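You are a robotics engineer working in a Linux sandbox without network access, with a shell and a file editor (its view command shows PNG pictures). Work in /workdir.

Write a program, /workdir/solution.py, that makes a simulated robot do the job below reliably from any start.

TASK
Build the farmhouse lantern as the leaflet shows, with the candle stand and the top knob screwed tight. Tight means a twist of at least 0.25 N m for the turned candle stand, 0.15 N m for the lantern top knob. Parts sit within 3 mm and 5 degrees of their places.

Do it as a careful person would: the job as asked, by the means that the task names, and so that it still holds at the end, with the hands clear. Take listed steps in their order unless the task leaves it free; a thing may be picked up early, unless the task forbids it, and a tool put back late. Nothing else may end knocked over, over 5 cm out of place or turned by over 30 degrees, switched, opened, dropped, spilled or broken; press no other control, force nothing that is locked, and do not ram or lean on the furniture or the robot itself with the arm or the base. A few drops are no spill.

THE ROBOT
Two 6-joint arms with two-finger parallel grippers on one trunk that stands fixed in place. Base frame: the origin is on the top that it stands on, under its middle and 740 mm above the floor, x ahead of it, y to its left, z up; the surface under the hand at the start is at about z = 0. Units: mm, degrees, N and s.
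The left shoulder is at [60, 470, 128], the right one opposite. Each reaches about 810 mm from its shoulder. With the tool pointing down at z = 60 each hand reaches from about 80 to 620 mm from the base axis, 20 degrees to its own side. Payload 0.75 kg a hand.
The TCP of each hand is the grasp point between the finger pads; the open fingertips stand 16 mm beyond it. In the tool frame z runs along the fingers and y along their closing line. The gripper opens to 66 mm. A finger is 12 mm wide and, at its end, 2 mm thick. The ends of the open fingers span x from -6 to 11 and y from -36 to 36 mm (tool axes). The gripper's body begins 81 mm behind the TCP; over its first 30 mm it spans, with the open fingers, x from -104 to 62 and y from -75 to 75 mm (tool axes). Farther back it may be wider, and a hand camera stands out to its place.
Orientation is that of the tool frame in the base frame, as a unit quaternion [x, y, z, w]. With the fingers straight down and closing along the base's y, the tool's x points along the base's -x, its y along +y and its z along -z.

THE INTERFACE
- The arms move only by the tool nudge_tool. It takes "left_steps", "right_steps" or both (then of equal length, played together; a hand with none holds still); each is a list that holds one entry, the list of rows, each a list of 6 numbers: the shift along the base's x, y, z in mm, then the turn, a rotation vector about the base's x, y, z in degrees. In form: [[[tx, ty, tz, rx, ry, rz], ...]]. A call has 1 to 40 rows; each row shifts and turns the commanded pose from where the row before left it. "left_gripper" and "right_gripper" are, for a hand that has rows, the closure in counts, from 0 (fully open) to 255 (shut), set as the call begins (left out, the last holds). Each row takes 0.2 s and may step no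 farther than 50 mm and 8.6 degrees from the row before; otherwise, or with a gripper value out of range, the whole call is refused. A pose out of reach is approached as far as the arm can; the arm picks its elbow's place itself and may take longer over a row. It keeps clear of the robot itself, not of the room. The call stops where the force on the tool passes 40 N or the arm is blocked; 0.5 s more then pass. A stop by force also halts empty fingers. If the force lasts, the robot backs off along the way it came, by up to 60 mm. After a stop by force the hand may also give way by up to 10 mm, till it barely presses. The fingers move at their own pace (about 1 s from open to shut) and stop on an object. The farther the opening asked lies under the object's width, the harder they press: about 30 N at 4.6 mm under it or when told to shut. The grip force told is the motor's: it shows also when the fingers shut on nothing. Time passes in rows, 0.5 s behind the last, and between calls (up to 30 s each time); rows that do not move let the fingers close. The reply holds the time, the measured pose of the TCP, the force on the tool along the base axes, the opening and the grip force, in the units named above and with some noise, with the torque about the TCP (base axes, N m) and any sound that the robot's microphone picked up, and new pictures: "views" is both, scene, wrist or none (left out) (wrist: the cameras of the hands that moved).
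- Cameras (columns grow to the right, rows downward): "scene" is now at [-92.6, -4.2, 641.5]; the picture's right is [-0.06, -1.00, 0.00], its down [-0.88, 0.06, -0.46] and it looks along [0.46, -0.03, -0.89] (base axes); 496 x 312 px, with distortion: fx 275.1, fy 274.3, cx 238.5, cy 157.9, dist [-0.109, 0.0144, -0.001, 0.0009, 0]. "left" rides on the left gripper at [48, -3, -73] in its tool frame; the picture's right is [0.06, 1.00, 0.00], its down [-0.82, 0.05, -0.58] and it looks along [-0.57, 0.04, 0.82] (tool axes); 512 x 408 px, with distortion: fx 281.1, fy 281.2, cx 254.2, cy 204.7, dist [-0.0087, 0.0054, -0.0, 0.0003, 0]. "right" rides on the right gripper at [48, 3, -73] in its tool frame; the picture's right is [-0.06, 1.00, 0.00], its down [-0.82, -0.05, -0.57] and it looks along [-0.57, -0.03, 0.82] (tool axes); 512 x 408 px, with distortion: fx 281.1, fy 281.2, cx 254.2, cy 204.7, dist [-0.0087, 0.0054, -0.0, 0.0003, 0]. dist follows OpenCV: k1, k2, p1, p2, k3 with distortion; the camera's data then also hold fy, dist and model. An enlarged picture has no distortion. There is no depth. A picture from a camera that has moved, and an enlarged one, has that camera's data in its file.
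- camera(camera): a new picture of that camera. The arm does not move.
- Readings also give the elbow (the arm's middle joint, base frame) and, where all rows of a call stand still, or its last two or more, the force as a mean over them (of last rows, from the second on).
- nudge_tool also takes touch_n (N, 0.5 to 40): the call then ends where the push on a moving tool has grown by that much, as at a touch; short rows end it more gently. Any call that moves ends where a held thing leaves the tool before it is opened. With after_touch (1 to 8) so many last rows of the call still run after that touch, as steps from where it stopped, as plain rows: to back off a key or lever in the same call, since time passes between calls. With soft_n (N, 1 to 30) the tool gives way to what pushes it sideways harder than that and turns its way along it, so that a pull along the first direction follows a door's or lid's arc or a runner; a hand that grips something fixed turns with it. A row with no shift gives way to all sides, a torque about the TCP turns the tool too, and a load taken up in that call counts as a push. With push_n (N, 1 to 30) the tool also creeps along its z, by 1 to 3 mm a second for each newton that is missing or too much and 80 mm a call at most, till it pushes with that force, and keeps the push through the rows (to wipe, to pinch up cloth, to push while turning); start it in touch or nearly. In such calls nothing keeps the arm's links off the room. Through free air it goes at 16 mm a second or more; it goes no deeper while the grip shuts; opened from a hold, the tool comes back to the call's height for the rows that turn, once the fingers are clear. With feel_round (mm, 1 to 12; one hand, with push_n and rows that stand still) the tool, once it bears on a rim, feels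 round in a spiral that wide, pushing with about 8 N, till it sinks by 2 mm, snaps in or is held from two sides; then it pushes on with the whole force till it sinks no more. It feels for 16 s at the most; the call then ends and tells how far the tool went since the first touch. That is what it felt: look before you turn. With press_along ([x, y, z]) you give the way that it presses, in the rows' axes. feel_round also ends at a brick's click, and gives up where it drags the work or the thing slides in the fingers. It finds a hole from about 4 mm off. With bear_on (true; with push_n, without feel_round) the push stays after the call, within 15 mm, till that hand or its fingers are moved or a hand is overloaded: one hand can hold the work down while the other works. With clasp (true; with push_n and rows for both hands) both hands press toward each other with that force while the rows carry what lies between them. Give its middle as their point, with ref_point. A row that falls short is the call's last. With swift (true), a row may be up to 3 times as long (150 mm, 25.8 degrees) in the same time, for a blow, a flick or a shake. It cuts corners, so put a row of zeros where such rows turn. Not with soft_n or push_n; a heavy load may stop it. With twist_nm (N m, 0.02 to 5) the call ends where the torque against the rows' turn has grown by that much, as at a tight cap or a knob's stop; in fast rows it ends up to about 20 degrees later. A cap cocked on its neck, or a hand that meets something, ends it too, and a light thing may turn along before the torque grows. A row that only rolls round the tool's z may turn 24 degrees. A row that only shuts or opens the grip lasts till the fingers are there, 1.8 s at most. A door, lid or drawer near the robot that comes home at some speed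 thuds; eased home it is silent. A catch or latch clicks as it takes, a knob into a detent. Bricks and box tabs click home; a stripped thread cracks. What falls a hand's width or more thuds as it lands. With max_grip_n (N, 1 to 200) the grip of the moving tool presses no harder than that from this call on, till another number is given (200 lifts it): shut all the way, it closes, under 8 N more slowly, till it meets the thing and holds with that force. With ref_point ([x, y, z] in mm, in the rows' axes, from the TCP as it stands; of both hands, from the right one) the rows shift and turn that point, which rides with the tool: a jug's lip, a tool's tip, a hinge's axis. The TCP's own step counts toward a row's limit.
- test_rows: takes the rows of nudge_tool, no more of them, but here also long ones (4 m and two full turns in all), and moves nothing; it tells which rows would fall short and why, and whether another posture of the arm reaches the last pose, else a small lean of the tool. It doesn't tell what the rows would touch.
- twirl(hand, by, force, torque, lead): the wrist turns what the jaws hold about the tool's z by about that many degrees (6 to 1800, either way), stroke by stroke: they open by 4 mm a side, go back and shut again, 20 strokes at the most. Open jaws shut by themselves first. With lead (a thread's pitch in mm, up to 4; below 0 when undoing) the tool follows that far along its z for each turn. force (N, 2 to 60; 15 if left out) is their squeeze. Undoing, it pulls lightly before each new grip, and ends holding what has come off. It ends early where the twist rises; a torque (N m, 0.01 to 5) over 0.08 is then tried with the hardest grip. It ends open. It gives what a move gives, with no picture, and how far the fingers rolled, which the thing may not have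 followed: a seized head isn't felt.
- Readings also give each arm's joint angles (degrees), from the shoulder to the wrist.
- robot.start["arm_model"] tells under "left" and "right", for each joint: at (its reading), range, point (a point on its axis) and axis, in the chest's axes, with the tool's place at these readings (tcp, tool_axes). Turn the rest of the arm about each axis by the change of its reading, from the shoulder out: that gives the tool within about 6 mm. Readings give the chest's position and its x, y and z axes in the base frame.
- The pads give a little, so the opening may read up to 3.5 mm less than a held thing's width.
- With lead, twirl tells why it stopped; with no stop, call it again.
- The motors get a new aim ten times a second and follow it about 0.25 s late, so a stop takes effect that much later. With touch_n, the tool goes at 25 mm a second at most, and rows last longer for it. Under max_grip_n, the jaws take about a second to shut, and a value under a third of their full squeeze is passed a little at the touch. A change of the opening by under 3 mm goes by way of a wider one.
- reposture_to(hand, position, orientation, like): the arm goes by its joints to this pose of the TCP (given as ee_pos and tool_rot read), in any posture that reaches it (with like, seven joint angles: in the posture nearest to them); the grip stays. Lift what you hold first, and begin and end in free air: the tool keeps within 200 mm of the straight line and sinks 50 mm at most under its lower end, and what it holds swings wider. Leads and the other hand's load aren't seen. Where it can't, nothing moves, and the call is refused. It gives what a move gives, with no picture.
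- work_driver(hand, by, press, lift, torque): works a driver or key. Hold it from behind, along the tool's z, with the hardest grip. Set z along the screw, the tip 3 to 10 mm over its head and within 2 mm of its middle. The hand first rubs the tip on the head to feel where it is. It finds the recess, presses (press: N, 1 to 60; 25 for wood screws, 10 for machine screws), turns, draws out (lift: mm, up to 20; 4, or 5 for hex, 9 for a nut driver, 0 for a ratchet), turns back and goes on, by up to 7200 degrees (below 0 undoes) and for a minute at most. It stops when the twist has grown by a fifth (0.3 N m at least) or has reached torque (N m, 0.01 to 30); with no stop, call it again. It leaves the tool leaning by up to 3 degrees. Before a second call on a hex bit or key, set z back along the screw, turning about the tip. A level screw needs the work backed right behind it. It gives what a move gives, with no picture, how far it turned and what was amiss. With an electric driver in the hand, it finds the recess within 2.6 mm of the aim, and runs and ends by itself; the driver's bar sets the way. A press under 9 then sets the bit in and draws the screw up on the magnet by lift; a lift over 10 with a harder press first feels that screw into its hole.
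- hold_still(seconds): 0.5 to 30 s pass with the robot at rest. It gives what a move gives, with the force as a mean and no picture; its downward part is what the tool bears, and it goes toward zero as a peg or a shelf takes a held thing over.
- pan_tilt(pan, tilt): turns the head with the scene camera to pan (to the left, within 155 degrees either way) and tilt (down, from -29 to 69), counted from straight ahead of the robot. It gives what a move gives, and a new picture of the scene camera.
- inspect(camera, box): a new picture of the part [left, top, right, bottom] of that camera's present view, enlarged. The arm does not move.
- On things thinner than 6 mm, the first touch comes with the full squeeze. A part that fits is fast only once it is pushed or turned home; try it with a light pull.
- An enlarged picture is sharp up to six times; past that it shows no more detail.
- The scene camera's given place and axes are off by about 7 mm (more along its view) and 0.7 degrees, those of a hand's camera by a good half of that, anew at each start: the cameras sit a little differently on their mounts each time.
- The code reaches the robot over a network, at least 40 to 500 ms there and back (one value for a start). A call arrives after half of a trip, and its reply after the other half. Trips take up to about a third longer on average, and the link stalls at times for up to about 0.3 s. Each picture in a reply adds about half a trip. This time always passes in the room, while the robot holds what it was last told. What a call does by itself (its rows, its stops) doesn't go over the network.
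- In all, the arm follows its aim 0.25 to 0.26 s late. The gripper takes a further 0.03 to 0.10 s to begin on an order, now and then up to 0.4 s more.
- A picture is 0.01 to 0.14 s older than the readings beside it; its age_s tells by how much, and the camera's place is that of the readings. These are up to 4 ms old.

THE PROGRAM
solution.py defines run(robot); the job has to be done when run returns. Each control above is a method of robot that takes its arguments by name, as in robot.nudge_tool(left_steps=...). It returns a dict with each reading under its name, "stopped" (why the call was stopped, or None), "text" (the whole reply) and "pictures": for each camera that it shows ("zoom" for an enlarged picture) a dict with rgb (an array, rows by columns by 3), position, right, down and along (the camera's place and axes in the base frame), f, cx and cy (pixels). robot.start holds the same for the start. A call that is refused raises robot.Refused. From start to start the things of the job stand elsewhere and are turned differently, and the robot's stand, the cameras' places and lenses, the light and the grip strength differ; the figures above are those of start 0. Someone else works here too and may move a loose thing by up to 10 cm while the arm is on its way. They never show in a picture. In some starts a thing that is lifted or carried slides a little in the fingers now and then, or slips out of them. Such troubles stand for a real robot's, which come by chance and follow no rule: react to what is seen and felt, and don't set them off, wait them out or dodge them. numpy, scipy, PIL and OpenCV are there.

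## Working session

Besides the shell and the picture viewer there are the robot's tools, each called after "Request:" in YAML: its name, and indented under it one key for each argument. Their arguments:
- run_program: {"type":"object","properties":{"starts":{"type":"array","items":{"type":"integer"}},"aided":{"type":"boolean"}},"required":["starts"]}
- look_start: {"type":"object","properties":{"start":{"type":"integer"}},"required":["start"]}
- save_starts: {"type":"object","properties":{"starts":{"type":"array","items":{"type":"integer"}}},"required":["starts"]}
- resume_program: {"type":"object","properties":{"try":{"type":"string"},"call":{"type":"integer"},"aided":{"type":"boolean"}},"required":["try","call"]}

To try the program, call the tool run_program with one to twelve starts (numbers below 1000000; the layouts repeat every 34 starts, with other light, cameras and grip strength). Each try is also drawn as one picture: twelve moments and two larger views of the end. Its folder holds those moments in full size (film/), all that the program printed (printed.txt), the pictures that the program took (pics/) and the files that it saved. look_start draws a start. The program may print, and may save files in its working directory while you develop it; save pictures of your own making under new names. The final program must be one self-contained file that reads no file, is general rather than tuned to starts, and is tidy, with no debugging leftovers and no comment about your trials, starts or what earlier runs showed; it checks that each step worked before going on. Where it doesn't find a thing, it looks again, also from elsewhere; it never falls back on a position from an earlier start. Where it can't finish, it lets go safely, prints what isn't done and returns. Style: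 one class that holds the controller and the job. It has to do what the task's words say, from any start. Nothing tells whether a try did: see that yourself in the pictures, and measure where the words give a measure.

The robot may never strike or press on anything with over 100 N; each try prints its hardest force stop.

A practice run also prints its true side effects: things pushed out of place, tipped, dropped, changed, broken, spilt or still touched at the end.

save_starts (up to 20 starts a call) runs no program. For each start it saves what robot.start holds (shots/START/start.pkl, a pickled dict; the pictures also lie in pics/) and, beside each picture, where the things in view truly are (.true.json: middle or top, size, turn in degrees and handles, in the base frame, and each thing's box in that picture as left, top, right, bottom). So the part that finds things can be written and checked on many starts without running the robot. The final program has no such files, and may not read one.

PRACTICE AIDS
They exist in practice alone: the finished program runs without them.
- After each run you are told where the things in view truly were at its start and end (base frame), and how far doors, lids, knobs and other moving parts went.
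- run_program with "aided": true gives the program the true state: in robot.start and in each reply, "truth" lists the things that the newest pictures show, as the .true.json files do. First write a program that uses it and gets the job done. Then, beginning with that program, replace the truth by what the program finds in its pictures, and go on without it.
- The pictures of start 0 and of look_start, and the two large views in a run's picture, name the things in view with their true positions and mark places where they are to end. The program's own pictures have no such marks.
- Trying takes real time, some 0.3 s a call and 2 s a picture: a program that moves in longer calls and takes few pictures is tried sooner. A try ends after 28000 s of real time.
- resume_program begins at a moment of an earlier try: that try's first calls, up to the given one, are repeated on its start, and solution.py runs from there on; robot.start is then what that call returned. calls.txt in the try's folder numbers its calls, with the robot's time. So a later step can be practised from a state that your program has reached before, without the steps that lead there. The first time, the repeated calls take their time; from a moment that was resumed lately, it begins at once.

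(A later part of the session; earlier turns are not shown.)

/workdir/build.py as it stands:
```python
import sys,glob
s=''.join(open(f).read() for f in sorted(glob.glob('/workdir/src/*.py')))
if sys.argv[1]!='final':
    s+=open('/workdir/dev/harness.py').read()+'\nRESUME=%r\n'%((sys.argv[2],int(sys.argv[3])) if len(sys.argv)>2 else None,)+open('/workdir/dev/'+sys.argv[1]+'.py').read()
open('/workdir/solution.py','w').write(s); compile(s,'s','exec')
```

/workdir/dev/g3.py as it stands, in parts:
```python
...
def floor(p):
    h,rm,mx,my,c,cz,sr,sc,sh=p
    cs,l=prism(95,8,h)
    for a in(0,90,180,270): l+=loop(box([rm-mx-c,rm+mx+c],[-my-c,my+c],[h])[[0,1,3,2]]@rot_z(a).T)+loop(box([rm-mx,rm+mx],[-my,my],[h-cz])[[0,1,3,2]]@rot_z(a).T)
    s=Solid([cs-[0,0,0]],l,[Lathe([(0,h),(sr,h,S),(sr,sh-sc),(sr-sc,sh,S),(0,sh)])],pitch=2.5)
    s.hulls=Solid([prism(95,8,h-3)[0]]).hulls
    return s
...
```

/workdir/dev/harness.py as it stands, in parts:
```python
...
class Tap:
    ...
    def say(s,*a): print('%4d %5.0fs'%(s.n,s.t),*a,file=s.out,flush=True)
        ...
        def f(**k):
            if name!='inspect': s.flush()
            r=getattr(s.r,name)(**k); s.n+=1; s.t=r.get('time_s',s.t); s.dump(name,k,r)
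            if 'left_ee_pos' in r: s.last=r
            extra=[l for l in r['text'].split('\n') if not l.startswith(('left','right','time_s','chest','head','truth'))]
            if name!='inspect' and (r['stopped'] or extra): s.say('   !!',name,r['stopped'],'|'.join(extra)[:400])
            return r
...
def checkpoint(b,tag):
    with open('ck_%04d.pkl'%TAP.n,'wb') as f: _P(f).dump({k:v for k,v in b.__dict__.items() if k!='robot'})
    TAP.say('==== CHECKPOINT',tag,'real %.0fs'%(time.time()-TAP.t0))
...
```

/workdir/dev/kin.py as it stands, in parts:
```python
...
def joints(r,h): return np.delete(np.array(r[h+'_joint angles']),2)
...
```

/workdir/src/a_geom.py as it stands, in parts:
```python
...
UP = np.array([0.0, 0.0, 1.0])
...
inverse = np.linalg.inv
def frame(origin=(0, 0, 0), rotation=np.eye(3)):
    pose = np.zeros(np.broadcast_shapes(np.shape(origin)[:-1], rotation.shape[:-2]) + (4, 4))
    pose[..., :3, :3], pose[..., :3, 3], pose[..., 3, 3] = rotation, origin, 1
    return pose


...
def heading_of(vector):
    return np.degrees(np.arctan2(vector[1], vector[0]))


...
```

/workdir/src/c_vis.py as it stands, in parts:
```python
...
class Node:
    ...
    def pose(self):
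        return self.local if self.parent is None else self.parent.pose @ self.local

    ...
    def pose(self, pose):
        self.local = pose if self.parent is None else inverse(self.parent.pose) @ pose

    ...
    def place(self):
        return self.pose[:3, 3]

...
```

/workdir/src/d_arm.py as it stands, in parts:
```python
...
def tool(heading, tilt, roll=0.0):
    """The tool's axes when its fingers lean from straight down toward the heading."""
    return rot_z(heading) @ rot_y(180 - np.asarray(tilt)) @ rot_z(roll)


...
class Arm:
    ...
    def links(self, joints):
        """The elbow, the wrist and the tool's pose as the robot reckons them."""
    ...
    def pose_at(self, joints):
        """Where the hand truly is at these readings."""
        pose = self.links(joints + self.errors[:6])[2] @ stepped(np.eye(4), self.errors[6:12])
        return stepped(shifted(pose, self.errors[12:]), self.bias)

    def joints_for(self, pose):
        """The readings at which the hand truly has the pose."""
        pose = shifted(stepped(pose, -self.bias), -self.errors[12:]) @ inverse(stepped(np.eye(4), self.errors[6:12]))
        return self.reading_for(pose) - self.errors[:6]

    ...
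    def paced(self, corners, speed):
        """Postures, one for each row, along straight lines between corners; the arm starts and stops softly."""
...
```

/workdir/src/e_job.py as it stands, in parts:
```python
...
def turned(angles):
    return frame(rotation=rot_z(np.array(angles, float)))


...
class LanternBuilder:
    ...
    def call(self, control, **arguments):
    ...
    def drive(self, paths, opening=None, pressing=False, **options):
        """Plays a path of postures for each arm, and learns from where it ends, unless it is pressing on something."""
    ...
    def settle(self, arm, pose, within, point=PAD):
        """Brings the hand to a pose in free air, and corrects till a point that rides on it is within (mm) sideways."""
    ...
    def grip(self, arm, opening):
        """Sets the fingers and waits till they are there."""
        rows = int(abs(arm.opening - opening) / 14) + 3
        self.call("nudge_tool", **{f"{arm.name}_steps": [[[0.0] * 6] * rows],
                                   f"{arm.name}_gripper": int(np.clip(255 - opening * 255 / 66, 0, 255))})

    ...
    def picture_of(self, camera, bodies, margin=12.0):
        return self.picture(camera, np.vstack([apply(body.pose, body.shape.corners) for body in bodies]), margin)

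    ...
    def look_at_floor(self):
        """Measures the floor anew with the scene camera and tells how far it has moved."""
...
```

```bash
cd /workdir && cat dev/harness.py dev/lib.py dev/x1.py dev/x2.py dev/p1.py dev/ov.py dev/plot.py; ls runs; ls runs/013*
```

```text
# ================================================================ development harness
import os, pickle, time, sys, glob, traceback
np.set_printoptions(precision=1, suppress=True, linewidth=200)
_NAMES={'lantern floor':'floor','small glass dish':'dish','flameless votive':'votive','glass chimney':'chimney','lantern rib':'rib','lantern crown block':'block','tin lantern roof':'roof','boxwood ring':'ring','large spacer bead':'bead','turned candle stand':'stand','lantern top knob':'knob','lantern rib tray':'tray','lantern parts tray':'tray','lantern leaflet':'leaflet'}
class _P(pickle.Pickler):
    def persistent_id(s,o):
        if isinstance(o,type) and o.__name__ in('Node','Arm','View'): return ('c',o.__name__)
        if isinstance(o,(Lathe,Solid)): return ('s',next((k for k,v in SHAPES.items() if v is o),None))
class _U(pickle.Unpickler):
    def persistent_load(s,p): return globals()[p[1]] if p[0]=='c' else SHAPES.get(p[1])
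def _draw(view,outs):
    im=view.rgb.copy()
    for o in outs:
        if not len(o.points): continue
        px=view.project(apply(o.body.pose,o.points))[0] if not hasattr(o,'px') else o.px
        for (u,v),w in zip(px,o.w): cv2.circle(im,(int(u*16),int(v*16)),11,(0,255,0) if w>.3 else (255,0,0),-1,cv2.LINE_AA,4)
    return im
class Tap:
    def __init__(s,robot,n=0):
        s.r=robot; s.start=robot.start; s.n=n; s.f=open('log.pkl','wb'); s.t=robot.start.get('time_s',0); s.truth={}; s.ov={}; s.last=robot.start
        s.out=open('trace.txt','w'); os.makedirs('ov',exist_ok=True); s.dump('start',{},robot.start); s.t0=time.time(); s.b=None
    def dump(s,name,k,r):
        q=dict(r); q['pictures']={c:{**p,'rgb':cv2.imencode('.png',p['rgb'],[cv2.IMWRITE_PNG_COMPRESSION,1])[1]} for c,p in r['pictures'].items()}
        pickle.dump((s.n,name,k,q),s.f); s.f.flush()
        seen={}
        for o in r.get('truth') or []: seen.setdefault(_NAMES.get(o['name'],o['name']),[]).append(o)
        s.truth.update(seen)
    def say(s,*a): print('%4d %5.0fs'%(s.n,s.t),*a,file=s.out,flush=True)
    def flush(s):
        for v,outs in s.ov.items(): cv2.imwrite('ov/%04d.jpg'%getattr(v,'n',s.n),_draw(v,list(outs.values())[-14:])[...,::-1],[cv2.IMWRITE_JPEG_QUALITY,92])
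        s.ov={}
    def __getattr__(s,name):
        if name=='Refused': return s.r.Refused
        def f(**k):
            if name!='inspect': s.flush()
            r=getattr(s.r,name)(**k); s.n+=1; s.t=r.get('time_s',s.t); s.dump(name,k,r)
            if 'left_ee_pos' in r: s.last=r
            extra=[l for l in r['text'].split('\n') if not l.startswith(('left','right','time_s','chest','head','truth'))]
            if name!='inspect' and (r['stopped'] or extra): s.say('   !!',name,r['stopped'],'|'.join(extra)[:400])
            return r
        return f
_fit=fit
def fit(pairs,free,*a,**k):
    outs=_fit(pairs,free,*a,**k)
    for o in outs:
        if len(o.points):
            o.px=o.view.project(apply(o.body.pose,o.points))[0]; o.w=o.misses(.5)[1] if o.found is not None else np.zeros(len(o.px))
            TAP.ov.setdefault(o.view,{})[o.body]=o
    TAP.outs=outs
    return outs
_vinit=View.__init__
def _vi(s,*a): _vinit(s,*a); s.n=TAP.n
View.__init__=_vi
def _short(a):
    if isinstance(a,(Arm,Node)): return a.name
    if isinstance(a,np.ndarray): return str(a[:3,3]) if a.shape==(4,4) else str(a) if a.size<=8 else 'arr'
    if isinstance(a,(list,tuple)): return '('+','.join(map(_short,a[:6]))+')'
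    if isinstance(a,float): return '%.2f'%a
    if isinstance(a,(View,dict,Outline)): return '.'
    return str(a)[:30]
def _sup(): return ' '.join('%s:%s %.2f/%d'%(o.view.camera.name[0],o.body.name[:3],o.support,len(o.points)) for o in TAP.outs if len(o.points)>15)
def _true(b):
    "true offset of a body's box middle from the floor's axis, against the believed one"
    T=TAP.truth
    if b.name not in T or 'floor' not in T: return ''
    c=b.shape.corners; m=apply(b.pose,(c.min(0)+c.max(0))/2)-TAP.b.floor.place
    o=min(T[b.name],key=lambda o:np.linalg.norm(np.array(o['centre'])-np.array(T['floor'][0]['centre'])*[1,1,0]-m))
    return 'rel %s true %s tilt %.1f/%s yaw %s'%(m,np.array(o['centre'])-np.array(T['floor'][0]['centre'])*[1,1,0],lean_of(b.pose),o['tilt'],o['yaw'])
def _trace(name,after=None):
    f=getattr(LanternBuilder,name,None)
    if f is None: return
    def g(s,*a,**k):
        t=time.process_time(); n=TAP.n; pre={x:x.local for x in s.bodies}
        try: r=f(s,*a,**k)
        except Mishap as e: TAP.say(name,*map(_short,a),'MISHAP',e); raise
        TAP.say(name,*map(_short,a[:4]),'->',_short(r) if r is not None and name not in('observe',) else '','[%d calls %.1fs]'%(TAP.n-n,time.process_time()-t),after(s,a,r,pre) if after else '')
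        return r
    setattr(LanternBuilder,name,g)
def _mv(b,pre): return step_between(pre[b]@frame(b.pivot),b.local@frame(b.pivot)) if b in pre else ''
_trace('travel',lambda s,a,r,p:a[0].joints)
_trace('settle',lambda s,a,r,p:step_between(a[1],a[0].hand.pose))
_trace('sight_floor',lambda s,a,r,p:(step_between(a[0].hand.pose,r) if r is not None else '',_sup()))
_trace('sight_part',lambda s,a,r,p:'moved %s %s like %.2f'%(_mv(a[1],p),_sup(),s.likeness(TAP.outs[0])))
_trace('sight_load',lambda s,a,r,p:'moved %s %s w %.1f'%(_mv(a[0].load,p),_sup(),a[0].opening))
_trace('observe',lambda s,a,r,p:'bias %s load %s\n             %s\n             %s'%(a[0].bias,_mv(a[0].load,p),_sup(),_true(a[0].load)))
_trace('lower',lambda s,a,r,p:'xy %s F %s %s'%(a[0].load.place[:2]-a[1][:2,3],a[0].force,_true(a[0].load)))
_trace('grip',lambda s,a,r,p:(a[0].opening,a[0].squeeze))
_trace('check',lambda s,a,r,p:'%s\n             %s'%(_sup(),' | '.join(_true(x) for x in a if isinstance(x,Node))))
for _n in('survey','look_at_floor','best_carry','plan','pick','put','release','screw','stroke','relocate','calibrate_cameras','resurvey','steady'): _trace(_n)
def checkpoint(b,tag):
    with open('ck_%04d.pkl'%TAP.n,'wb') as f: _P(f).dump({k:v for k,v in b.__dict__.items() if k!='robot'})
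    TAP.say('==== CHECKPOINT',tag,'real %.0fs'%(time.time()-TAP.t0))
def run(robot):
    global TAP
    TAP=Tap(robot,RESUME[1] if RESUME else 0)
    if RESUME:
        b=LanternBuilder.__new__(LanternBuilder); b.__dict__=_U(open('/workdir/runs/%s/ck_%04d.pkl'%RESUME,'rb')).load(); b.robot=TAP
        for a in b.arms: a.hand.shape=hand_shape(round(a.opening))
    else: b=LanternBuilder(TAP)
    TAP.b=b
    try: main(b)
    except Exception as e: print("EXC",repr(e)); TAP.say(traceback.format_exc()[-1500:])
    finally: TAP.flush(); TAP.say('END real %.0fs cpu %.0fs'%(time.time()-TAP.t0,time.process_time()))
import os
os.environ["OMP_NUM_THREADS"]=os.environ["OPENBLAS_NUM_THREADS"]="1"
import glob,pickle,sys
for _f in sorted(glob.glob('/workdir/src/[a-e]_*.py')): exec(compile(open(_f).read(),_f,'exec'))
from mont import mont
np.set_printoptions(precision=2,suppress=True,linewidth=170)
def campose(p): 
    R=np.c_[p['right'],p['down'],p['along']]; u,s,v=np.linalg.svd(R); return frame(p['position'],u@v)
def load(run,start='*'):
    return pickle.load(open(glob.glob(f'/workdir/runs/{run:03d}_start{start}/log.pkl')[0],'rb'))
def tagged(log,tag):
    return [r for n,t,k,r in log if t==tag and r['pictures']][0]
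def mkview(r,cam=None):
    p=list(r['pictures'].values())[0]; return View(p,cam or Node('cam',campose(p)))
def draw(view,outs,k=1,gam=1):
    im=cv2.resize(view.rgb,None,fx=k,fy=k,interpolation=cv2.INTER_CUBIC)
    if gam!=1: im=(255*(im/255.)**gam).astype(np.uint8)
    for o in outs:
        if o.view is not view or not len(o.points): continue
        px=view.project(apply(o.body.pose,o.points))[0]
        w=o.misses(.5)[1] if o.found is not None else np.ones(len(px))
        for (u,v),ww in zip((px+.5)*k-.5,w): cv2.circle(im,(int(u*16),int(v*16)),14,(0,255,0) if ww>.3 else (255,0,0),-1,cv2.LINE_AA,4)
    return im
def shapefit(make,p0,sig,items,rounds=(1.5,1,.6,.4,.3,.3),verbose=True):
    "items: (view, body, free). Refits the shape's parameters along with the poses."
    p0=np.array(p0,float); p=p0.copy(); sig=np.broadcast_to(np.array(sig,float),p.shape); act=np.flatnonzero(sig>0)
    def edges_like(ref,shape,eye):
        def cp(a,b):
            for k in('ring','ring_angle','side','side_share','line','share'):
                if hasattr(a,k): setattr(b,k,getattr(a,k))
            for x,y in zip(getattr(a,'turned',[]),getattr(b,'turned',[])): cp(x,y)
        cp(ref,shape); return shape.edges(eye)[0]
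    for w in rounds:
        sh=make(p); alts=[make(p+np.eye(len(p))[j]*.02) for j in act]; outs=[]
        n=len(act)+6*len(items); A=np.zeros((n,n)); b=np.zeros(n)
        A[range(len(act)),range(len(act))]=1/sig[act]**2; b[:len(act)]=-(p-p0)[act]/sig[act]**2
        for i,(v,body,fr) in enumerate(items):
            body.shape=sh; o=fit([(v,body)],{body:fr},widths=(w,))[0]; o=Outline(v,body); o.search(2*w); outs.append(o)
            m,wt=o.misses(w); P,ways=o.gradients(); eye=apply(inverse(body.pose),v.camera.place); J=np.zeros((len(m),n))
            for j,a in enumerate(alts): J[:,j]=((edges_like(sh,a,eye)[o.index]-o.points)@body.pose[:3,:3].T*ways).sum(1)/.02
            s=len(act)+6*i; J[:,s:s+6]=np.c_[ways,np.radians(np.cross(P-body.place,ways))]
            wt=wt/(.15**2+(.5/o.scale)**2)*.3; A+=(J.T*wt)@J; b+=J.T@(wt*m); A[range(s,s+6),range(s,s+6)]+=1/np.array(fr,float)**2
        d=np.linalg.solve(A,b); p[act]+=d[:len(act)]
        for i,(v,body,fr) in enumerate(items): body.pose=stepped(body.pose,d[len(act)+6*i:][:6])
    sd=np.zeros(len(p)); sd[act]=np.sqrt(np.diag(np.linalg.inv(A)))[:len(act)]
    outs=[]
    for v,body,fr in items: body.shape=make(p); outs+=fit([(v,body)],{body:fr},widths=(.35,))
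    if verbose: print(p,'\n sd',sd,'\n support',[round(o.support,2) for o in outs])
    return p,outs
def undist(p):
    if 'dist' not in p: return p
    K=np.array([[p['f'],0,p['cx']],[0,p['fy'],p['cy']],[0,0,1]]); K2=K.copy(); K2[1,1]=p['f']
    q=dict(p); q['rgb']=cv2.undistort(p['rgb'],K,np.array(p['dist']),None,K2); return q
def toolpose(r,h): return frame(r[h+'_ee_pos'],Rotation.from_quat(r[h+'_tool_rot']).as_matrix())
def mount(r,h): return inverse(toolpose(r,h))@campose(r['pictures'][h])
class Lines:
    def __init__(s,sh): s.edges=sh.edges
    def hides(s,P,e): return np.zeros(len(P),bool)
def rundir(run): return glob.glob('/workdir/runs/%03d_start%s'%(int(str(run).split('_')[0]),(str(run).split('_')+['*'])[1]))[0]
class Log(dict):
    def __init__(s,run):
        s.dir=rundir(run); f=open(s.dir+'/log.pkl','rb')
        while 1:
            try: n,name,k,r=pickle.load(f)
            except EOFError: break
            s[n]=(name,k,r)
    def reply(s,n):
        r=dict(s[n][2]); r['pictures']={c:{**p,'rgb':cv2.imdecode(p['rgb'],1)} for c,p in r['pictures'].items()}; return r
    def pic(s,n): return list(s.reply(n)['pictures'].values())[0]
class _U(pickle.Unpickler):
    def persistent_load(s,p): return globals()[p[1]] if p[0]=='c' else SHAPES.get(p[1])
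def restore(run,n):
    b=LanternBuilder.__new__(LanternBuilder); b.__dict__=_U(open(rundir(run)+'/ck_%04d.pkl'%n,'rb')).load()
    for a in b.arms: a.hand.shape=hand_shape(round(a.opening))
    return b
def loose(b,n): return [x for x in b.loose if x.name==n][0]
def main(b):
    b.survey(); b.calibrate_cameras(); S=b.calibrate_arms(); TAP.say((b.solve_errors(S)[32:].reshape(-1,6)*[.7,.7,.7,.25,.25,.25]).std(0),b.left.errors,b.right.errors)
    checkpoint(b,'calibrated')
    d=loose(b,'dish'); seat=b.floor.pose@frame(29*UP)
    c,arm,g,seat=b.best_carry(d,d.pose,[seat]); b.pick(arm,d,g)
    seat=b.enter(arm,seat); b.lower(arm,seat,-2,.15); b.release(arm,b.floor); b.loose.remove(d); b.built.append(d); d.pose=seat
    checkpoint(b,'dish')
    for _ in range(3):
      try:
        d=loose(b,'stand'); seat=b.floor.pose@frame(32.5*UP); arm=b.right
        c=b.pick_costs(arm,d,d.pose)[:,3]; b.pick(arm,d,grasps('stand')[0][c.argmin(),3])
        seat=seat@b.aim_load(arm,seat); arm.bias=np.zeros(6)
        b.travel(arm,arm.joints_for(b.holding(arm,seat,26))); b.observe(arm,[]); b.hover(arm,seat,16,2); b.observe(arm,[]); b.hover(arm,seat,14,1)
        break
      except Mishap as e: b.grip(arm,66); b.glide(arm,shifted(arm.hand.pose,60*UP)); b.travel(arm,arm.home); b.resurvey()
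    checkpoint(b,'hover')
    for h in (10,7,4,1): b.lower(arm,seat,h)
    b.observe(arm,[])
    checkpoint(b,'on'); arm.load=None
    for i in range(3):
        r=b.call('twirl',hand='right',by=540,force=20,lead=1.25); TAP.say(arm.joints,arm.hand.place,arm.torque,arm.opening); b.picture_of(b.scene,[b.floor]); TAP.say(TAP.truth['stand'],TAP.truth['floor'])
def main(b):
    rng=np.random.default_rng(1); D=[]
    a=b.right; b.travel(a,np.array([60,10,90,-5,55,10.])); q=a.joints.copy()
    for i in range(170):
        d=rng.choice([0,0,.1,.2,.4,.8,1.3],6)*rng.choice([-1,1],6)*(rng.random()>.25)
        d*=np.where(np.abs(q+d-[60,10,90,-5,55,10.])>3,-1,1)
        row=step_between(a.links(q)[2],a.links(q+d)[2]); q=q+d; z=int(rng.choice([0,0,2,5]))
        t0=TAP.t; b.call('nudge_tool',right_steps=[[row.tolist()]+[[0.]*6]*z]); D.append((q.copy(),z,TAP.t-t0,a.joints.copy(),a.force,a.torque))
    pickle.dump(D,open('id.pkl','wb'))
# offline: rib feasibility per layout
from d4 import *
import json
def layout(k):
    st=pickle.load(open(f'/workdir/shots/{k}/start.pkl','rb')); b=LanternBuilder(type('R',(),{'start':st})); T={}
    for f in glob.glob(f'/workdir/shots/{k}/pics/*.true.json'):
        J=json.load(open(f)); J=J if isinstance(J,list) else J.get('things',J)
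        for o in J: T[(o['name'],round(o['centre'][1]/20))]=o
    for o in T.values():
        n=NAMES[o['name']]; x=Node(n,truepose(n,o),SHAPES[n])
        if n=='floor': b.floor=x; b.built=[x]
        elif n in('tray','leaflet'): b.fixtures.append(x)
        else: b.loose.append(x)
    return b
def stack(b,names):
    for n in names:
        x=([y for y in b.loose if y.name==n] or [Node(n,frame(),SHAPES[n])])[0]; b.forget(x); P=PARTS[n]; x.pose=b.part(P.support).pose@frame(P.seat*UP); b.built.append(x)
if __name__=='__main__':
  for k in range(17):
    b=layout(k); stack(b,STEPS[:4]); ribs=[x for x in b.loose if x.name=='rib']; r=ribs[0]; t=time.time()
    M=b.floor.pose@turned([0,90,180,270])@frame([74,0,9]); pk=b.pick_costs(b.left,r,r.pose)[0]; dr=grasps('rib')[1]; out=[]
    for i in range(4):
        a=(pk+1.5*b.put_costs(b.left,r,M[i])[0]+dr).min(); keep=list(b.built); b.built+=[Node('rib',M[j],SHAPES['rib']) for j in range(4) if j!=i]
        c=(pk+1.5*b.put_costs(b.left,r,M[i])[0]+dr).min(); e=[b.put_costs(x,r,M[i]).min() for x in b.arms]; b.built=keep; out.append('%4.0f: %4.1f %4.1f (%3.1f %3.1f)'%(heading_of(M[i][:3,0]),a,c,*e))
    print(k,b.floor.place[:2],' | '.join(out),'%.1fs'%(time.time()-t),len(b.fixtures),flush=True)
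from lib import *
run=rundir(sys.argv[1]); raw='raw' in sys.argv or 'enh' in sys.argv; ns=[int(a) for a in sys.argv[2:] if a.isdigit()]; sc=([float(a) for a in sys.argv[2:] if '.' in a]+[1])[0]
L=Log(sys.argv[1])
ims=[cv2.imread(f'{run}/ov/{n:04d}.jpg')[...,::-1] if not raw and os.path.exists(f'{run}/ov/{n:04d}.jpg') else L.pic(n)['rgb'] for n in ns]
if 'enh' in sys.argv: ims=[np.clip((i-np.percentile(i,25)*.7)*255/(np.percentile(i,93)-np.percentile(i,25)*.7),0,255).astype(np.uint8) for i in ims]
mont(ims,'/workdir/pics/m.png',min(len(ims),3) if len(ims)!=4 else 2,sc,[str(n) for n in ns])
import cv2,numpy as np
def plot(series,W=1400,H=150,label='',dots=()):
    im=np.full((H,W,3),255,np.uint8); allv=np.concatenate([np.asarray(s[1]) for s in series]); allx=np.concatenate([np.asarray(s[0]) for s in series])
    lo,hi=allv.min(),allv.max(); x0,x1=allx.min(),allx.max(); C=[(200,0,0),(0,0,220),(0,150,0),(0,0,0),(200,120,0)]
    if lo<0<hi: y=int(H-5-(0-lo)/(hi-lo)*(H-10)); cv2.line(im,(0,y),(W,y),(200,200,200))
    if x0<0<x1: x=int(5+(0-x0)/(x1-x0)*(W-10)); cv2.line(im,(x,0),(x,H),(200,200,200))
    for i,(x,y) in enumerate(series):
        p=np.c_[5+(np.asarray(x)-x0)/(x1-x0+1e-9)*(W-10),H-5-(np.asarray(y)-lo)/(hi-lo+1e-9)*(H-10)].astype(np.int32)
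        if i in dots:
            for q in p: cv2.circle(im,tuple(map(int,q)),2,C[i],-1)
        else: cv2.polylines(im,[p],False,C[i],1,cv2.LINE_AA)
    cv2.putText(im,'%s y %.2f..%.2f x %.2f..%.2f'%(label,lo,hi,x0,x1),(4,12),0,.42,(0,0,0),1,cv2.LINE_AA); cv2.rectangle(im,(0,0),(W-1,H-1),(150,150,150)); return im
002_start0
003_start0
004_start0
005_start0
006_start2
006_start9
007_start9
008_start0
008_start1
008_start11
008_start14
008_start3
008_start4
008_start5
008_start6
008_start7
008_start8
009_start9
010_start9
011_start9
012_start9
013_start9
calls.txt
ck_0055.pkl
ck_0079.pkl
ck_0099.pkl
ck_0110.pkl
film
film.png
log.pkl
ov
pics
printed.txt
solution.py
trace.txt
```

View /workdir/start0/pics/000_scene.png

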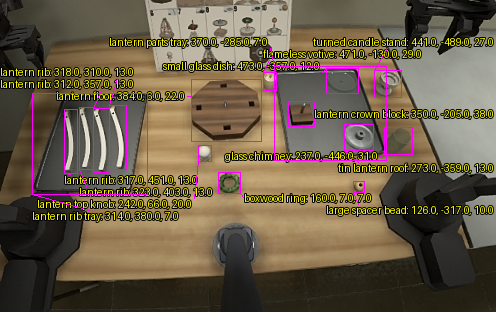

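```bash
cd /workdir && tail -n 62 runs/013_start9/trace.txt | cut -c1-330; cat runs/013_start9/printed.txt | tail -30 | cut -c1-400
```

```text
  64   150s pick right dish [-36.8  25.3  21. ] ->  [9 calls 0.9s] 
  65   154s travel right [ 71.5  32.1  72.3  -2.1  76.3 -37.1] ->  [1 calls 0.1s] [ 71.1  32.4  72.2  -1.7  76.5 -37.6]
  66   154s sight_load right -> . [1 calls 0.3s] moved [-0.  -0.   0.1 -0.1 -0.   0. ] r:dis 0.86/177 w 2.5
  68   154s observe right () ->  [3 calls 0.5s] bias [-0.1 -0.2 -0.5  0.2 -0.1 -0.2] load [-0.  -0.  -0.1 -0.2 -0.   0.1]
             r:flo 0.86/85 r:dis 0.88/177 r:flo 0.89/108 r:dis 0.84/177 s:flo 0.90/88 s:dis 1.00/19
             rel [ 2.3 -2.2 60.2] true [ 3. -2. 60.] tilt 0.6/1 yaw 45.0
  69   157s settle right [213.3   4.9  69.5] 2.00 [  1.  -43.6  21.6] ->  [1 calls 0.0s] [ 0.7  0.5 -0.1  0.4 -0.2  0. ]
  70   157s sight_load right -> . [1 calls 0.4s] moved [-0.  -0.   0.3  0.1 -0.  -0. ] r:dis 0.86/177 w 2.5
  72   157s observe right () ->  [3 calls 0.5s] bias [-0.2 -0.2 -0.8  0.2 -0.1 -0.2] load [-0.  -0.   0.1  0.1  0.   0. ]
             r:flo 0.89/80 r:dis 0.82/177 r:flo 0.89/102 r:dis 0.81/177 s:flo 0.89/85
             rel [ 0.7  0.6 55.8] true [ 1.  1. 56.] tilt 0.5/0 yaw 46.0
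  73   159s settle right [213.3   4.9  67.6] 1.00 [  1.  -43.6  21.7] ->  [1 calls 0.0s] [-0.1 -0.4 -1.2 -0.1 -0.1  0. ]
  75   162s sight_load right -> . [1 calls 0.4s] moved [-0.  -0.   0.2  0.  -0.   0. ] r:dis 0.85/157 w 2.5
  75   162s lower right [255.9  14.2  29. ] 7 -> -0.29 [2 calls 0.4s] xy [0.1 0.3] F [ 0.1  0.5 -1. ] rel [ 0.1  0.3 43.7] true [ 1.  0. 44.] tilt 0.2/0 yaw 46.0
  77   165s sight_load right -> . [1 calls 0.2s] moved [-0.   0.1  0.1  0.2  0.3 -0. ] r:dis 0.84/153 w 2.4
  77   165s lower right [255.9  14.2  29. ] -2 0.15 -> 2.49 [2 calls 0.3s] xy [0.3 0.7] F [ 1.6  4.  -0.2] rel [ 0.3  0.7 37.5] true [ 1.  1. 37.] tilt 0.6/0 yaw 46.0
  78   166s grip right 13 ->  [1 calls 0.0s] (12.9, 0.1)
  79   168s release right floor ->  [2 calls 0.0s] 
  79   168s ==== CHECKPOINT dish real 194s
  80   174s travel right [ 48.5 -23.1 131.8  -2.4  72.5  45.3] 66 ->  [1 calls 0.0s] [ 51.2 -23.4 129.5  -4.5  75.4  48.1]
  81   174s sight_part right stand 20 -> . [1 calls 0.2s] moved [ 2.   1.1  0.1  0.1  0.3 -0. ] r:sta 0.85/340 like 0.38
  83   178s settle right [ 202.2 -305.2   85.1] 2.50 ->  [2 calls 0.0s] [ 0.6  0.1  1.1  0.3 -0.1  0.2]
  84   178s sight_part right stand 4 (.) -> . [1 calls 0.3s] moved [ 0.5  0.  -0.2 -0.1 -0.6 -0. ] r:sta 0.90/346 like 0.13
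  85   180s settle right [ 202.2 -305.1   60.9] 1.50 ->  [1 calls 0.0s] [-0.2  0.5 -0.1 -0.3  0.2 -0.3]
  86   182s grip right 0 ->  [1 calls 0.0s] (56.9, 32.4)
  88   184s sight_load right -> . [1 calls 0.6s] moved [-0.1  0.  -0.5 -0.1  0.4  0. ] r:sta 0.91/339 w 56.9
  88   184s pick right stand [ 3.5  0.  57. ] ->  [9 calls 1.1s] 
  89   194s travel right [ 67.8  36.5  57.3  -2.2  87.2 -91.1] ->  [1 calls 0.2s] [ 67.6  38.8  54.8  -1.5  90.  -91.3]
  90   194s sight_load right -> . [1 calls 0.5s] moved [ 0.  -0.1  0.1  0.3 -0.1 -0. ] r:sta 0.90/340 w 56.9
  92   194s observe right () ->  [3 calls 0.8s] bias [-1.4 -1.  -0.5  0.4 -0.7 -0.2] load [ 0.4 -0.1 -0.6  0.4 -0.   1.7]
             r:flo 0.79/28 r:dis 0.81/62 r:sta 0.89/340 r:flo 0.83/88 r:dis 0.74/121 r:sta 0.78/340 s:flo 0.62/99 s:dis 0.85/106 s:sta 0.84/116
             rel [-2.  -2.3 77.9] true [-1. -1. 77.] tilt 1.5/3 yaw 19.0
  95   200s settle right [252.9  15.6 104.6] 2 [ 3.5 -0.2 56. ] ->  [3 calls 0.0s] [-0.5  0.2  0.5 -0.  -0.   0.2]
  96   200s sight_load right -> . [1 calls 0.5s] moved [-0.4  0.1  0.7 -0.2 -0.1  0. ] r:sta 0.90/342 w 56.9
  98   200s observe right () ->  [3 calls 0.7s] bias [-1.3 -1.2 -0.5  0.2 -0.4 -0.2] load [-0.2  0.   0.3 -0.1 -0.1  1.8]
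             r:flo 0.91/33 r:dis 0.78/63 r:sta 0.88/340 r:flo 0.91/95 r:dis 0.73/123 r:sta 0.80/340 s:flo 0.60/100 s:dis 0.86/101 s:sta 0.80/111
             rel [-0.6 -0.1 75.6] true [ 0.  1. 75.] tilt 0.4/1 yaw 21.0
  99   202s settle right [253.   15.4 102.9] 1 [ 3.3 -0.1 56.4] ->  [1 calls 0.0s] [ 0.4  0.5 -0.5  0.1 -0.   0. ]
  99   202s ==== CHECKPOINT hover real 254s
 101   204s sight_load right -> . [1 calls 0.5s] moved [-0.2  0.1  0.3  0.  -0.1  0. ] r:sta 0.90/340 w 56.9
 101   204s lower right [255.9  14.2  32.5] 10 -> 0.32 [2 calls 0.5s] xy [-0.3 -0.3] F [-0.5 -2.5 -2. ] rel [-0.3 -0.2 69.8] true [ 1.  1. 70.] tilt 0.1/1 yaw 23.0
 103   207s sight_load right -> . [1 calls 0.6s] moved [-0.   0.   0.   0.  -0.1  0. ] r:sta 0.87/340 w 56.9
 103   207s lower right [255.9  14.2  32.5] 7 -> 3.03 [2 calls 0.6s] xy [-0.6 -0.3] F [-2.8 -6.3 -2.6] rel [-0.5 -0.4 69.5] true [ 1.  1. 69.] tilt 0.2/1 yaw 23.0
 105   210s sight_load right -> . [1 calls 0.6s] moved [-0.  -0.   0.   0.  -0.3 -0. ] r:sta 0.88/339 w 56.9
 105   210s lower right [255.9  14.2  32.5] 4 -> 3.70 [2 calls 0.6s] xy [-1.  -0.5] F [-1.3 -3.5 -1.1] rel [-0.9 -0.7 67.2] true [ 1.  1. 67.] tilt 0.6/1 yaw 23.0
 107   212s sight_load right -> . [1 calls 0.7s] moved [ 0.   0.  -0.   0.1  0.6  0. ] r:sta 0.89/342 w 56.9
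 107   212s lower right [255.9  14.2  32.5] 1 -> 5.10 [2 calls 0.7s] xy [-1.  -0.9] F [-0.9 -1.   1.5] rel [-1.1 -1.  65.6] true [ 0.  1. 65.] tilt 0.4/0 yaw 23.0
 108   212s sight_load right -> . [1 calls 0.4s] moved [ 0. -0. -0.  0. -0.  0.] r:sta 0.89/342 w 56.9
 110   212s observe right () ->  [3 calls 0.7s] bias [-0.9 -1.2 -0.7  0.6 -0.2 -0.4] load [ 0.  -0.1  0.1 -0.2 -0.3  0.8]
             r:flo 0.92/50 r:dis 0.86/63 r:sta 0.89/341 r:flo 0.81/108 r:dis 0.70/121 r:sta 0.79/341 s:flo 0.62/97 s:dis 0.84/86 s:sta 0.83/110
             rel [-0.9 -0.7 65.3] true [ 0.  1. 65.] tilt 0.5/0 yaw 23.0
 110   212s ==== CHECKPOINT on real 287s
 111   271s    !! twirl the force on the tool changed by as much as was asked; the commanded pose is now the measured one stopped: the force on the tool changed by as much as was asked; the commanded pose is now the measured one|fingers rolled: 456.0|strokes: 4
 111   271s [67.6 36.8 58.1 -2.  86.8 41.8] [254.   12.3 106.6] [ 0.1 -0.1  0. ] 65.7
 112   271s [{'name': 'turned candle stand', 'centre': [265.0, 5.0, 64.0], 'size': [58.0, 58.0, 54.0], 'yaw': -73.0, 'tilt': 0, 'foot_top_z': [37.0, 91.0]}] [{'name': 'lantern floor', 'centre': [265.0, 5.0, 22.0], 'size': [190.0, 190.0, 43.0], 'yaw': 101.0, 'tilt': 0, 'foot_top_z': [0.0, 43.0]}]
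 113   275s    !! twirl the jaws are shut, and hold nothing fingers rolled: 0.0|strokes: 0|stopped: the jaws are shut, and hold nothing
 113   275s [67.7 36.9 57.7 -2.  87.6 41.9] [252.9  11.3 108.2] [0.1 0.  0. ] 0.1
 114   275s [{'name': 'turned candle stand', 'centre': [265.0, 5.0, 64.0], 'size': [58.0, 58.0, 54.0], 'yaw': -73.0, 'tilt': 0, 'foot_top_z': [37.0, 91.0]}] [{'name': 'lantern floor', 'centre': [265.0, 5.0, 22.0], 'size': [190.0, 190.0, 43.0], 'yaw': 101.0, 'tilt': 0, 'foot_top_z': [0.0, 43.0]}]
 115   277s    !! twirl the jaws are shut, and hold nothing fingers rolled: 0.0|strokes: 0|stopped: the jaws are shut, and hold nothing
 115   277s [67.6 36.9 57.6 -2.  87.7 41.9] [253.2  11.5 108.4] [ 0.1 -0.  -0. ] 0.1
 116   277s [{'name': 'turned candle stand', 'centre': [265.0, 5.0, 64.0], 'size': [58.0, 58.0, 54.0], 'yaw': -73.0, 'tilt': 0, 'foot_top_z': [37.0, 91.0]}] [{'name': 'lantern floor', 'centre': [265.0, 5.0, 22.0], 'size': [190.0, 190.0, 43.0], 'yaw': 101.0, 'tilt': 0, 'foot_top_z': [0.0, 43.0]}]
 116   277s END real 359s cpu 29s
```

```bash
cd /workdir && cat > dev/x3.py <<'EOF'
def tr(b,a):
    b.picture_of(b.scene,[b.floor]); s=TAP.truth['stand'][0]; f=TAP.truth['floor'][0]
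    TAP.say('roll %.0f z %.1f'%(a.joints[5],a.hand.place[2]),'Tz %.2f'%(a.torque@a.hand.pose[:3,2]),'F',a.force,'| stand',s['centre'],s['yaw'],s['tilt'],'floor',f['centre'][:2],f['yaw'])
def about(b,a,axis,ang,speed=1.0,**k):
    p=a.pose_at(a.aim); c=frame(axis)
    poses=c@turned(np.linspace(0,ang,int(abs(ang)/5)+2))@inverse(c)@p
    return b.drive({a:a.paced(a.joints_for(poses),speed)},pressing=True,**k)
def main(b):
    a=b.right; ld=a.load; a.load=None; tr(b,a)
    axis=b.floor.place
    for st in range(3):
        for i in range(6 if st==0 else 7):
            about(b,a,axis,-40); tr(b,a)
        b.grip(a,66); tr(b,a)
        if st==2: break
        about(b,a,axis,280); b.grip(a,0); tr(b,a)
EOF
python3 build.py x3 013_start9 110
```

```text
(no output)
```

Request:
resume_program:
  try: "013_start9"
  call: 110
  aided: true

```text
start 9: the program ran to its end; ended at 310 s after 55 calls; force stops 0; side effects: none; picture: runs/014_start9/film.png
truly, at the start (base frame, mm): lantern floor middle [263.0, 11.0, 22.0], turned -166.0 degrees; small glass dish middle [408.0, -270.0, 12.0], turned 0.0 degrees; flameless votive middle [599.0, -274.0, 29.0], turned -176.0 degrees; glass chimney middle [278.0, -155.0, 31.0], turned 86.0 degrees; lantern rib middle [320.0, 366.0, 13.0], turned -90.0 degrees; lantern rib middle [328.0, 319.0, 13.0], turned -90.0 degrees; lantern rib middle [320.0, 272.0, 13.0], turned -90.0 degrees; lantern rib middle [328.0, 225.0, 13.0], turned -90.0 degrees; lantern crown block middle [298.0, -284.0, 38.0], turned 146.0 degrees; tin lantern roof middle [219.0, -424.0, 13.0], turned -120.0 degrees; boxwood ring middle [380.0, -170.0, 7.0], turned -55.0 degrees; large spacer bead middle [445.0, -89.0, 10.0],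 turned 24.0 degrees; turned candle stand middle [204.0, -308.0, 31.0], turned -136.0 degrees; lantern top knob middle [222.0, 498.0, 20.0], turned 40.0 degrees; lantern parts tray middle [320.0, -335.0, 7.0], turned -90.0 degrees; lantern rib tray middle [320.0, 295.0, 7.0], turned -90.0 degrees
truly, at the end (base frame, mm): lantern floor middle [257.0, 12.0, 22.0], turned 143.0 degrees; small glass dish middle [258.0, 12.0, 37.0], turned -4.0 degrees; flameless votive middle [599.0, -274.0, 29.0], turned -176.0 degrees; glass chimney middle [278.0, -155.0, 31.0], turned 86.0 degrees; lantern rib middle [320.0, 366.0, 13.0], turned -90.0 degrees; lantern rib middle [328.0, 319.0, 13.0], turned -90.0 degrees; lantern rib middle [320.0, 272.0, 13.0], turned -90.0 degrees; lantern rib middle [328.0, 225.0, 13.0], turned -90.0 degrees; lantern crown block middle [298.0, -284.0, 38.0], turned 146.0 degrees; tin lantern roof middle [219.0, -424.0, 13.0], turned -120.0 degrees; boxwood ring middle [380.0, -170.0, 7.0], turned -55.0 degrees; large spacer bead middle [445.0, -89.0, 10.0], turned 24.0 degrees; turned candle stand middle [257.0, 12.0, 63.0], turned 84.0 degrees; lantern top knob middle [222.0, 498.0, 20.0], turned 40.0 degrees; lantern rib tray middle [320.0, 295.0, 7.0], turned -90.0 degrees; lantern leaflet middle [596.0, 5.0, 133.0], turned -91.0 degrees
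```

```bash
cd /workdir && cat runs/014_start9/trace.txt | cut -c1-220
```

```text
 111   214s roll -95 z 95.1 Tz 0.02 F [-0.9 -1.   1.5] | stand [263.0, 12.0, 65.0] 23.0 0 floor [263.0, 11.0] -166.0
 113   217s roll -55 z 94.7 Tz -0.00 F [-1.7 -3.   0.1] | stand [263.0, 12.0, 65.0] -16.0 0 floor [263.0, 12.0] -167.0
 115   220s roll -15 z 94.6 Tz -0.06 F [1.7 5.7 2.7] | stand [263.0, 12.0, 65.0] -56.0 1 floor [263.0, 12.0] -166.0
 117   224s roll 25 z 95.8 Tz -0.06 F [-4.2 -8.9 -0.8] | stand [260.0, 10.0, 66.0] -96.0 1 floor [261.0, 9.0] -170.0
 119   227s roll 64 z 96.7 Tz -0.01 F [-0.5 -0.7 -2.8] | stand [261.0, 11.0, 67.0] -136.0 2 floor [261.0, 10.0] -175.0
 121   230s roll 104 z 96.6 Tz -0.08 F [-2.4 -2.3  0.6] | stand [259.0, 13.0, 67.0] -176.0 2 floor [259.0, 11.0] -177.0
 123   233s roll 144 z 95.5 Tz -0.02 F [-2.5 -2.2 -0.3] | stand [256.0, 15.0, 65.0] 145.0 1 floor [255.0, 15.0] 178.0
 124   234s grip right 66 ->  [1 calls 0.0s] (66.3, 0.0)
 125   234s roll 144 z 95.5 Tz -0.04 F [-1.2  0.6  0.2] | stand [255.0, 15.0, 64.0] 145.0 0 floor [255.0, 15.0] 178.0
 128   249s grip right 0 ->  [1 calls 0.0s] (56.4, 32.1)
 129   249s roll -135 z 95.5 Tz 0.02 F [1.7 6.  2.5] | stand [254.0, 13.0, 65.0] -131.0 0 floor [254.0, 13.0] 179.0
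 131   252s roll -95 z 95.0 Tz -0.08 F [-1.4 -0.3  2.6] | stand [254.0, 16.0, 64.0] -170.0 0 floor [254.0, 16.0] 177.0
 133   255s roll -55 z 94.8 Tz -0.05 F [ -5.2 -11.8   0.7] | stand [255.0, 18.0, 64.0] 150.0 0 floor [255.0, 18.0] 177.0
 135   258s roll -15 z 94.6 Tz -0.05 F [-3.1 -1.7  0.1] | stand [257.0, 19.0, 64.0] 110.0 0 floor [257.0, 19.0] 178.0
 137   261s roll 25 z 95.8 Tz -0.06 F [-4.3 -9.5 -0.2] | stand [259.0, 18.0, 65.0] 70.0 1 floor [259.0, 18.0] 177.0
 139   264s roll 65 z 96.6 Tz 0.01 F [-5.1 -9.5  0.3] | stand [267.0, 9.0, 66.0] 30.0 2 floor [267.0, 8.0] 175.0
 141   267s roll 104 z 96.1 Tz -0.04 F [-0.1 -1.3  0.1] | stand [266.0, 7.0, 66.0] -11.0 2 floor [266.0, 6.0] 174.0
 143   270s roll 144 z 93.8 Tz -0.05 F [4.  7.  0.8] | stand [264.0, 7.0, 64.0] -51.0 0 floor [264.0, 7.0] 172.0
 144   272s grip right 66 ->  [1 calls 0.0s] (66.0, 0.1)
 145   272s roll 144 z 93.4 Tz 0.02 F [2.4 6.3 1.1] | stand [264.0, 7.0, 64.0] -51.0 0 floor [264.0, 7.0] 172.0
 148   286s grip right 0 ->  [1 calls 0.0s] (56.4, 31.7)
 149   286s roll -135 z 91.9 Tz 0.02 F [-0.1 -4.1 -0.5] | stand [266.0, 9.0, 64.0] 2.0 0 floor [266.0, 9.0] 173.0
 151   289s roll -95 z 92.3 Tz -0.02 F [-1.1 -2.7  0.8] | stand [265.0, 10.0, 64.0] -37.0 1 floor [265.0, 9.0] 173.0
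 153   292s roll -54 z 91.5 Tz -0.00 F [-3.5 -7.   0.6] | stand [264.0, 9.0, 64.0] -77.0 0 floor [264.0, 9.0] 163.0
 155   296s roll -14 z 92.6 Tz -0.07 F [-0.4 -0.3  0. ] | stand [263.0, 9.0, 65.0] -117.0 1 floor [264.0, 8.0] 156.0
 157   299s roll 25 z 94.6 Tz -0.06 F [ -4.7 -11.   -5.7] | stand [259.0, 8.0, 67.0] -156.0 3 floor [261.0, 7.0] 153.0
 159   302s roll 64 z 96.6 Tz -0.06 F [-0.9 -3.4 -3.2] | stand [260.0, 8.0, 69.0] 164.0 4 floor [261.0, 6.0] 150.0
 161   305s roll 104 z 95.3 Tz 0.01 F [ 0.9  3.2 -3.2] | stand [261.0, 10.0, 67.0] 124.0 4 floor [260.0, 8.0] 147.0
 163   308s roll 144 z 94.2 Tz -0.08 F [ 2.9 10.2  3.7] | stand [259.0, 14.0, 66.0] 84.0 3 floor [257.0, 13.0] 144.0
 164   310s grip right 66 ->  [1 calls 0.0s] (66.1, 0.0)
 165   310s roll 144 z 94.1 Tz 0.00 F [0.9 4.  1.5] | stand [257.0, 12.0, 63.0] 84.0 0 floor [257.0, 12.0] 143.0
 165   310s END real 96s cpu 2s
```

View /workdir/runs/014_start9/film.png

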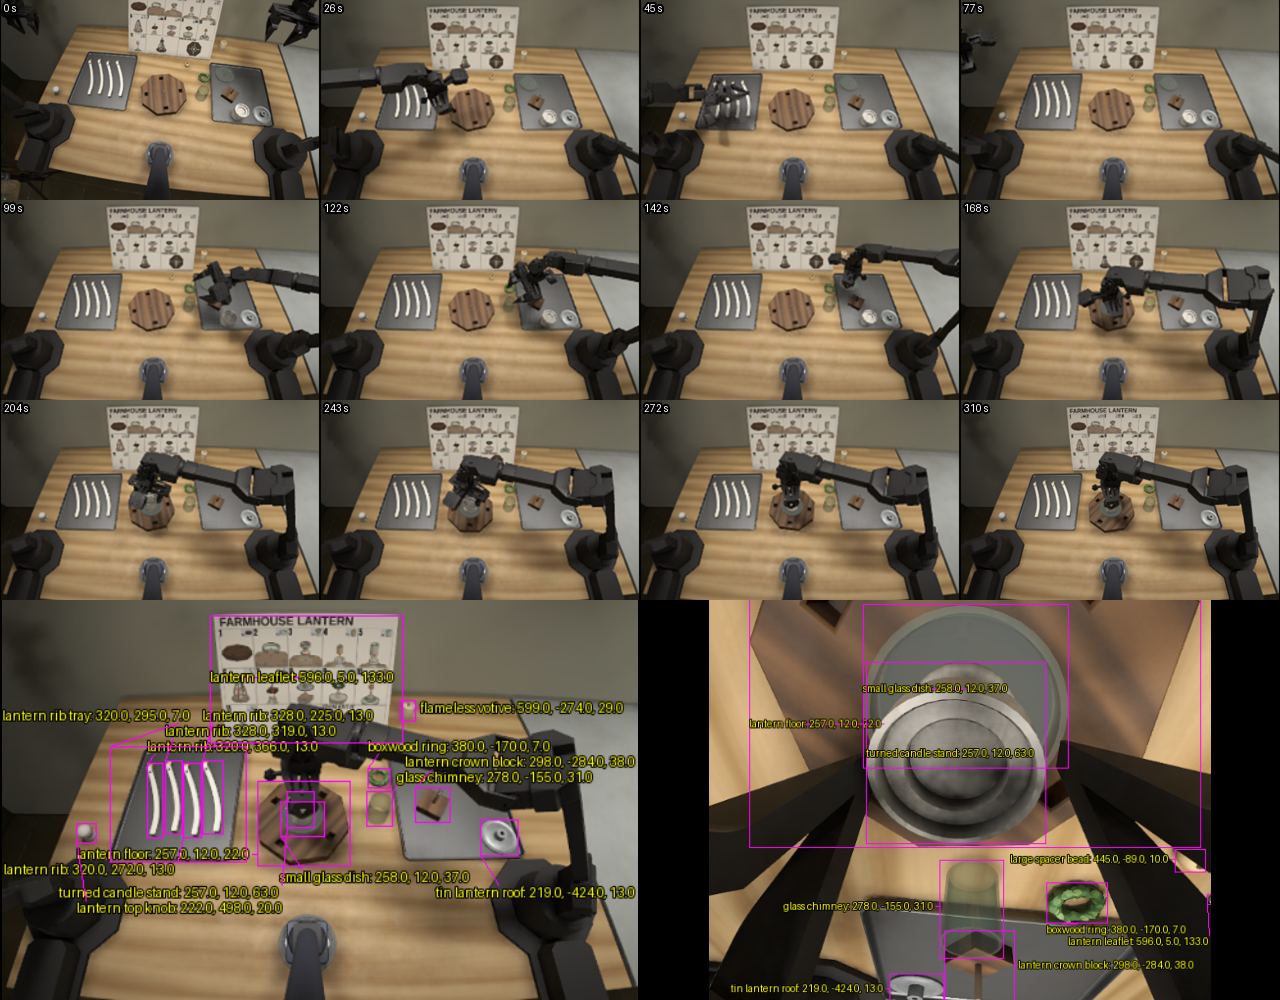

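```bash
cd /workdir
cat > dev/x3.py <<'EOF'
def tr(b,a,tag=''):
    b.picture_of(b.scene,[b.floor]); s=TAP.truth['stand'][0]; f=TAP.truth['floor'][0]
    TAP.say(tag,'roll %.1f'%a.joints[5],a.hand.place,'Tz %.2f'%(a.torque@a.hand.pose[:3,2]),'F',a.force,'| stand',s['centre'],s['yaw'],s['tilt'],'floor',f['centre'][:2],f['yaw'])
def roll(b,a,ang,per=20,**k):
    n=int(abs(ang)/per+.99); z=a.links(a.joints)[2][:3,2]
    r=b.call('nudge_tool',right_steps=[[[0,0,0,*(z*ang/n).tolist()]]*n],**k); return r['stopped']
def main(b):
    a=b.right; ld=a.load; a.load=None; tr(b,a)
    b.grip(a,66); a.aim=a.joints
    h=heading_of(-a.hand.pose[:3,0])
    b.settle(a,frame(b.floor.place+94*UP,tool(h+50,0)),0.7,np.zeros(3)); tr(b,a,'centred')
    for st in range(8):
        b.grip(a,0); tr(b,a,'shut'); q=a.joints[5]
        s=roll(b,a,150-q,push_n=6,twist_nm=0.3); tr(b,a,'turned')
        if s: break
        b.grip(a,66); tr(b,a,'open')
        roll(b,a,-150-a.joints[5],24); tr(b,a,'back'); a.aim=a.joints
        b.look_at_floor()
        b.settle(a,frame(b.floor.place+(93-st)*UP,tool(heading_of(-a.hand.pose[:3,0]),0)),0.7,np.zeros(3))
    checkpoint(b,'tight')
    b.call('hold_still',seconds=1); tr(b,a,'hold')
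    for i in range(6):
        roll(b,a,4,2,push_n=8); tr(b,a,'more')
    b.grip(a,66); tr(b,a,'open')
EOF
python3 build.py x3 013_start9 110
```

```text
(no output)
```

Request:
resume_program:
  try: "013_start9"
  call: 110
  aided: true

```text
start 9: the program ran to its end; ended at 302 s after 73 calls; force stops 0; side effects: none; picture: runs/015_start9/film.png
truly, at the start (base frame, mm): lantern floor middle [263.0, 11.0, 22.0], turned -166.0 degrees; small glass dish middle [408.0, -270.0, 12.0], turned 0.0 degrees; flameless votive middle [599.0, -274.0, 29.0], turned -176.0 degrees; glass chimney middle [278.0, -155.0, 31.0], turned 86.0 degrees; lantern rib middle [320.0, 366.0, 13.0], turned -90.0 degrees; lantern rib middle [328.0, 319.0, 13.0], turned -90.0 degrees; lantern rib middle [320.0, 272.0, 13.0], turned -90.0 degrees; lantern rib middle [328.0, 225.0, 13.0], turned -90.0 degrees; lantern crown block middle [298.0, -284.0, 38.0], turned 146.0 degrees; tin lantern roof middle [219.0, -424.0, 13.0], turned -120.0 degrees; boxwood ring middle [380.0, -170.0, 7.0], turned -55.0 degrees; large spacer bead middle [445.0, -89.0, 10.0], turned 24.0 degrees; turned candle stand middle [204.0, -308.0, 31.0], turned -136.0 degrees; lantern top knob middle [222.0, 498.0, 20.0], turned 40.0 degrees; lantern parts tray middle [320.0, -335.0, 7.0], turned -90.0 degrees; lantern rib tray middle [320.0, 295.0, 7.0], turned -90.0 degrees
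truly, at the end (base frame, mm): lantern floor middle [267.0, 16.0, 22.0], turned -175.0 degrees; small glass dish middle [268.0, 17.0, 37.0], turned 37.0 degrees; flameless votive middle [599.0, -274.0, 29.0], turned -176.0 degrees; glass chimney middle [278.0, -155.0, 31.0], turned 86.0 degrees; lantern rib middle [320.0, 366.0, 13.0], turned -90.0 degrees; lantern rib middle [328.0, 319.0, 13.0], turned -90.0 degrees; lantern rib middle [320.0, 272.0, 13.0], turned -90.0 degrees; lantern rib middle [328.0, 225.0, 13.0], turned -90.0 degrees; lantern crown block middle [298.0, -284.0, 38.0], turned 146.0 degrees; tin lantern roof middle [219.0, -424.0, 13.0], turned -120.0 degrees; boxwood ring middle [380.0, -170.0, 7.0], turned -55.0 degrees; large spacer bead middle [445.0, -89.0, 10.0], turned 24.0 degrees; turned candle stand middle [267.0, 16.0, 60.0], turned -7.0 degrees; lantern top knob middle [222.0, 498.0, 20.0], turned 40.0 degrees; lantern rib tray middle [320.0, 295.0, 7.0], turned -90.0 degrees; lantern leaflet middle [596.0, 5.0, 133.0], turned -91.0 degrees
```

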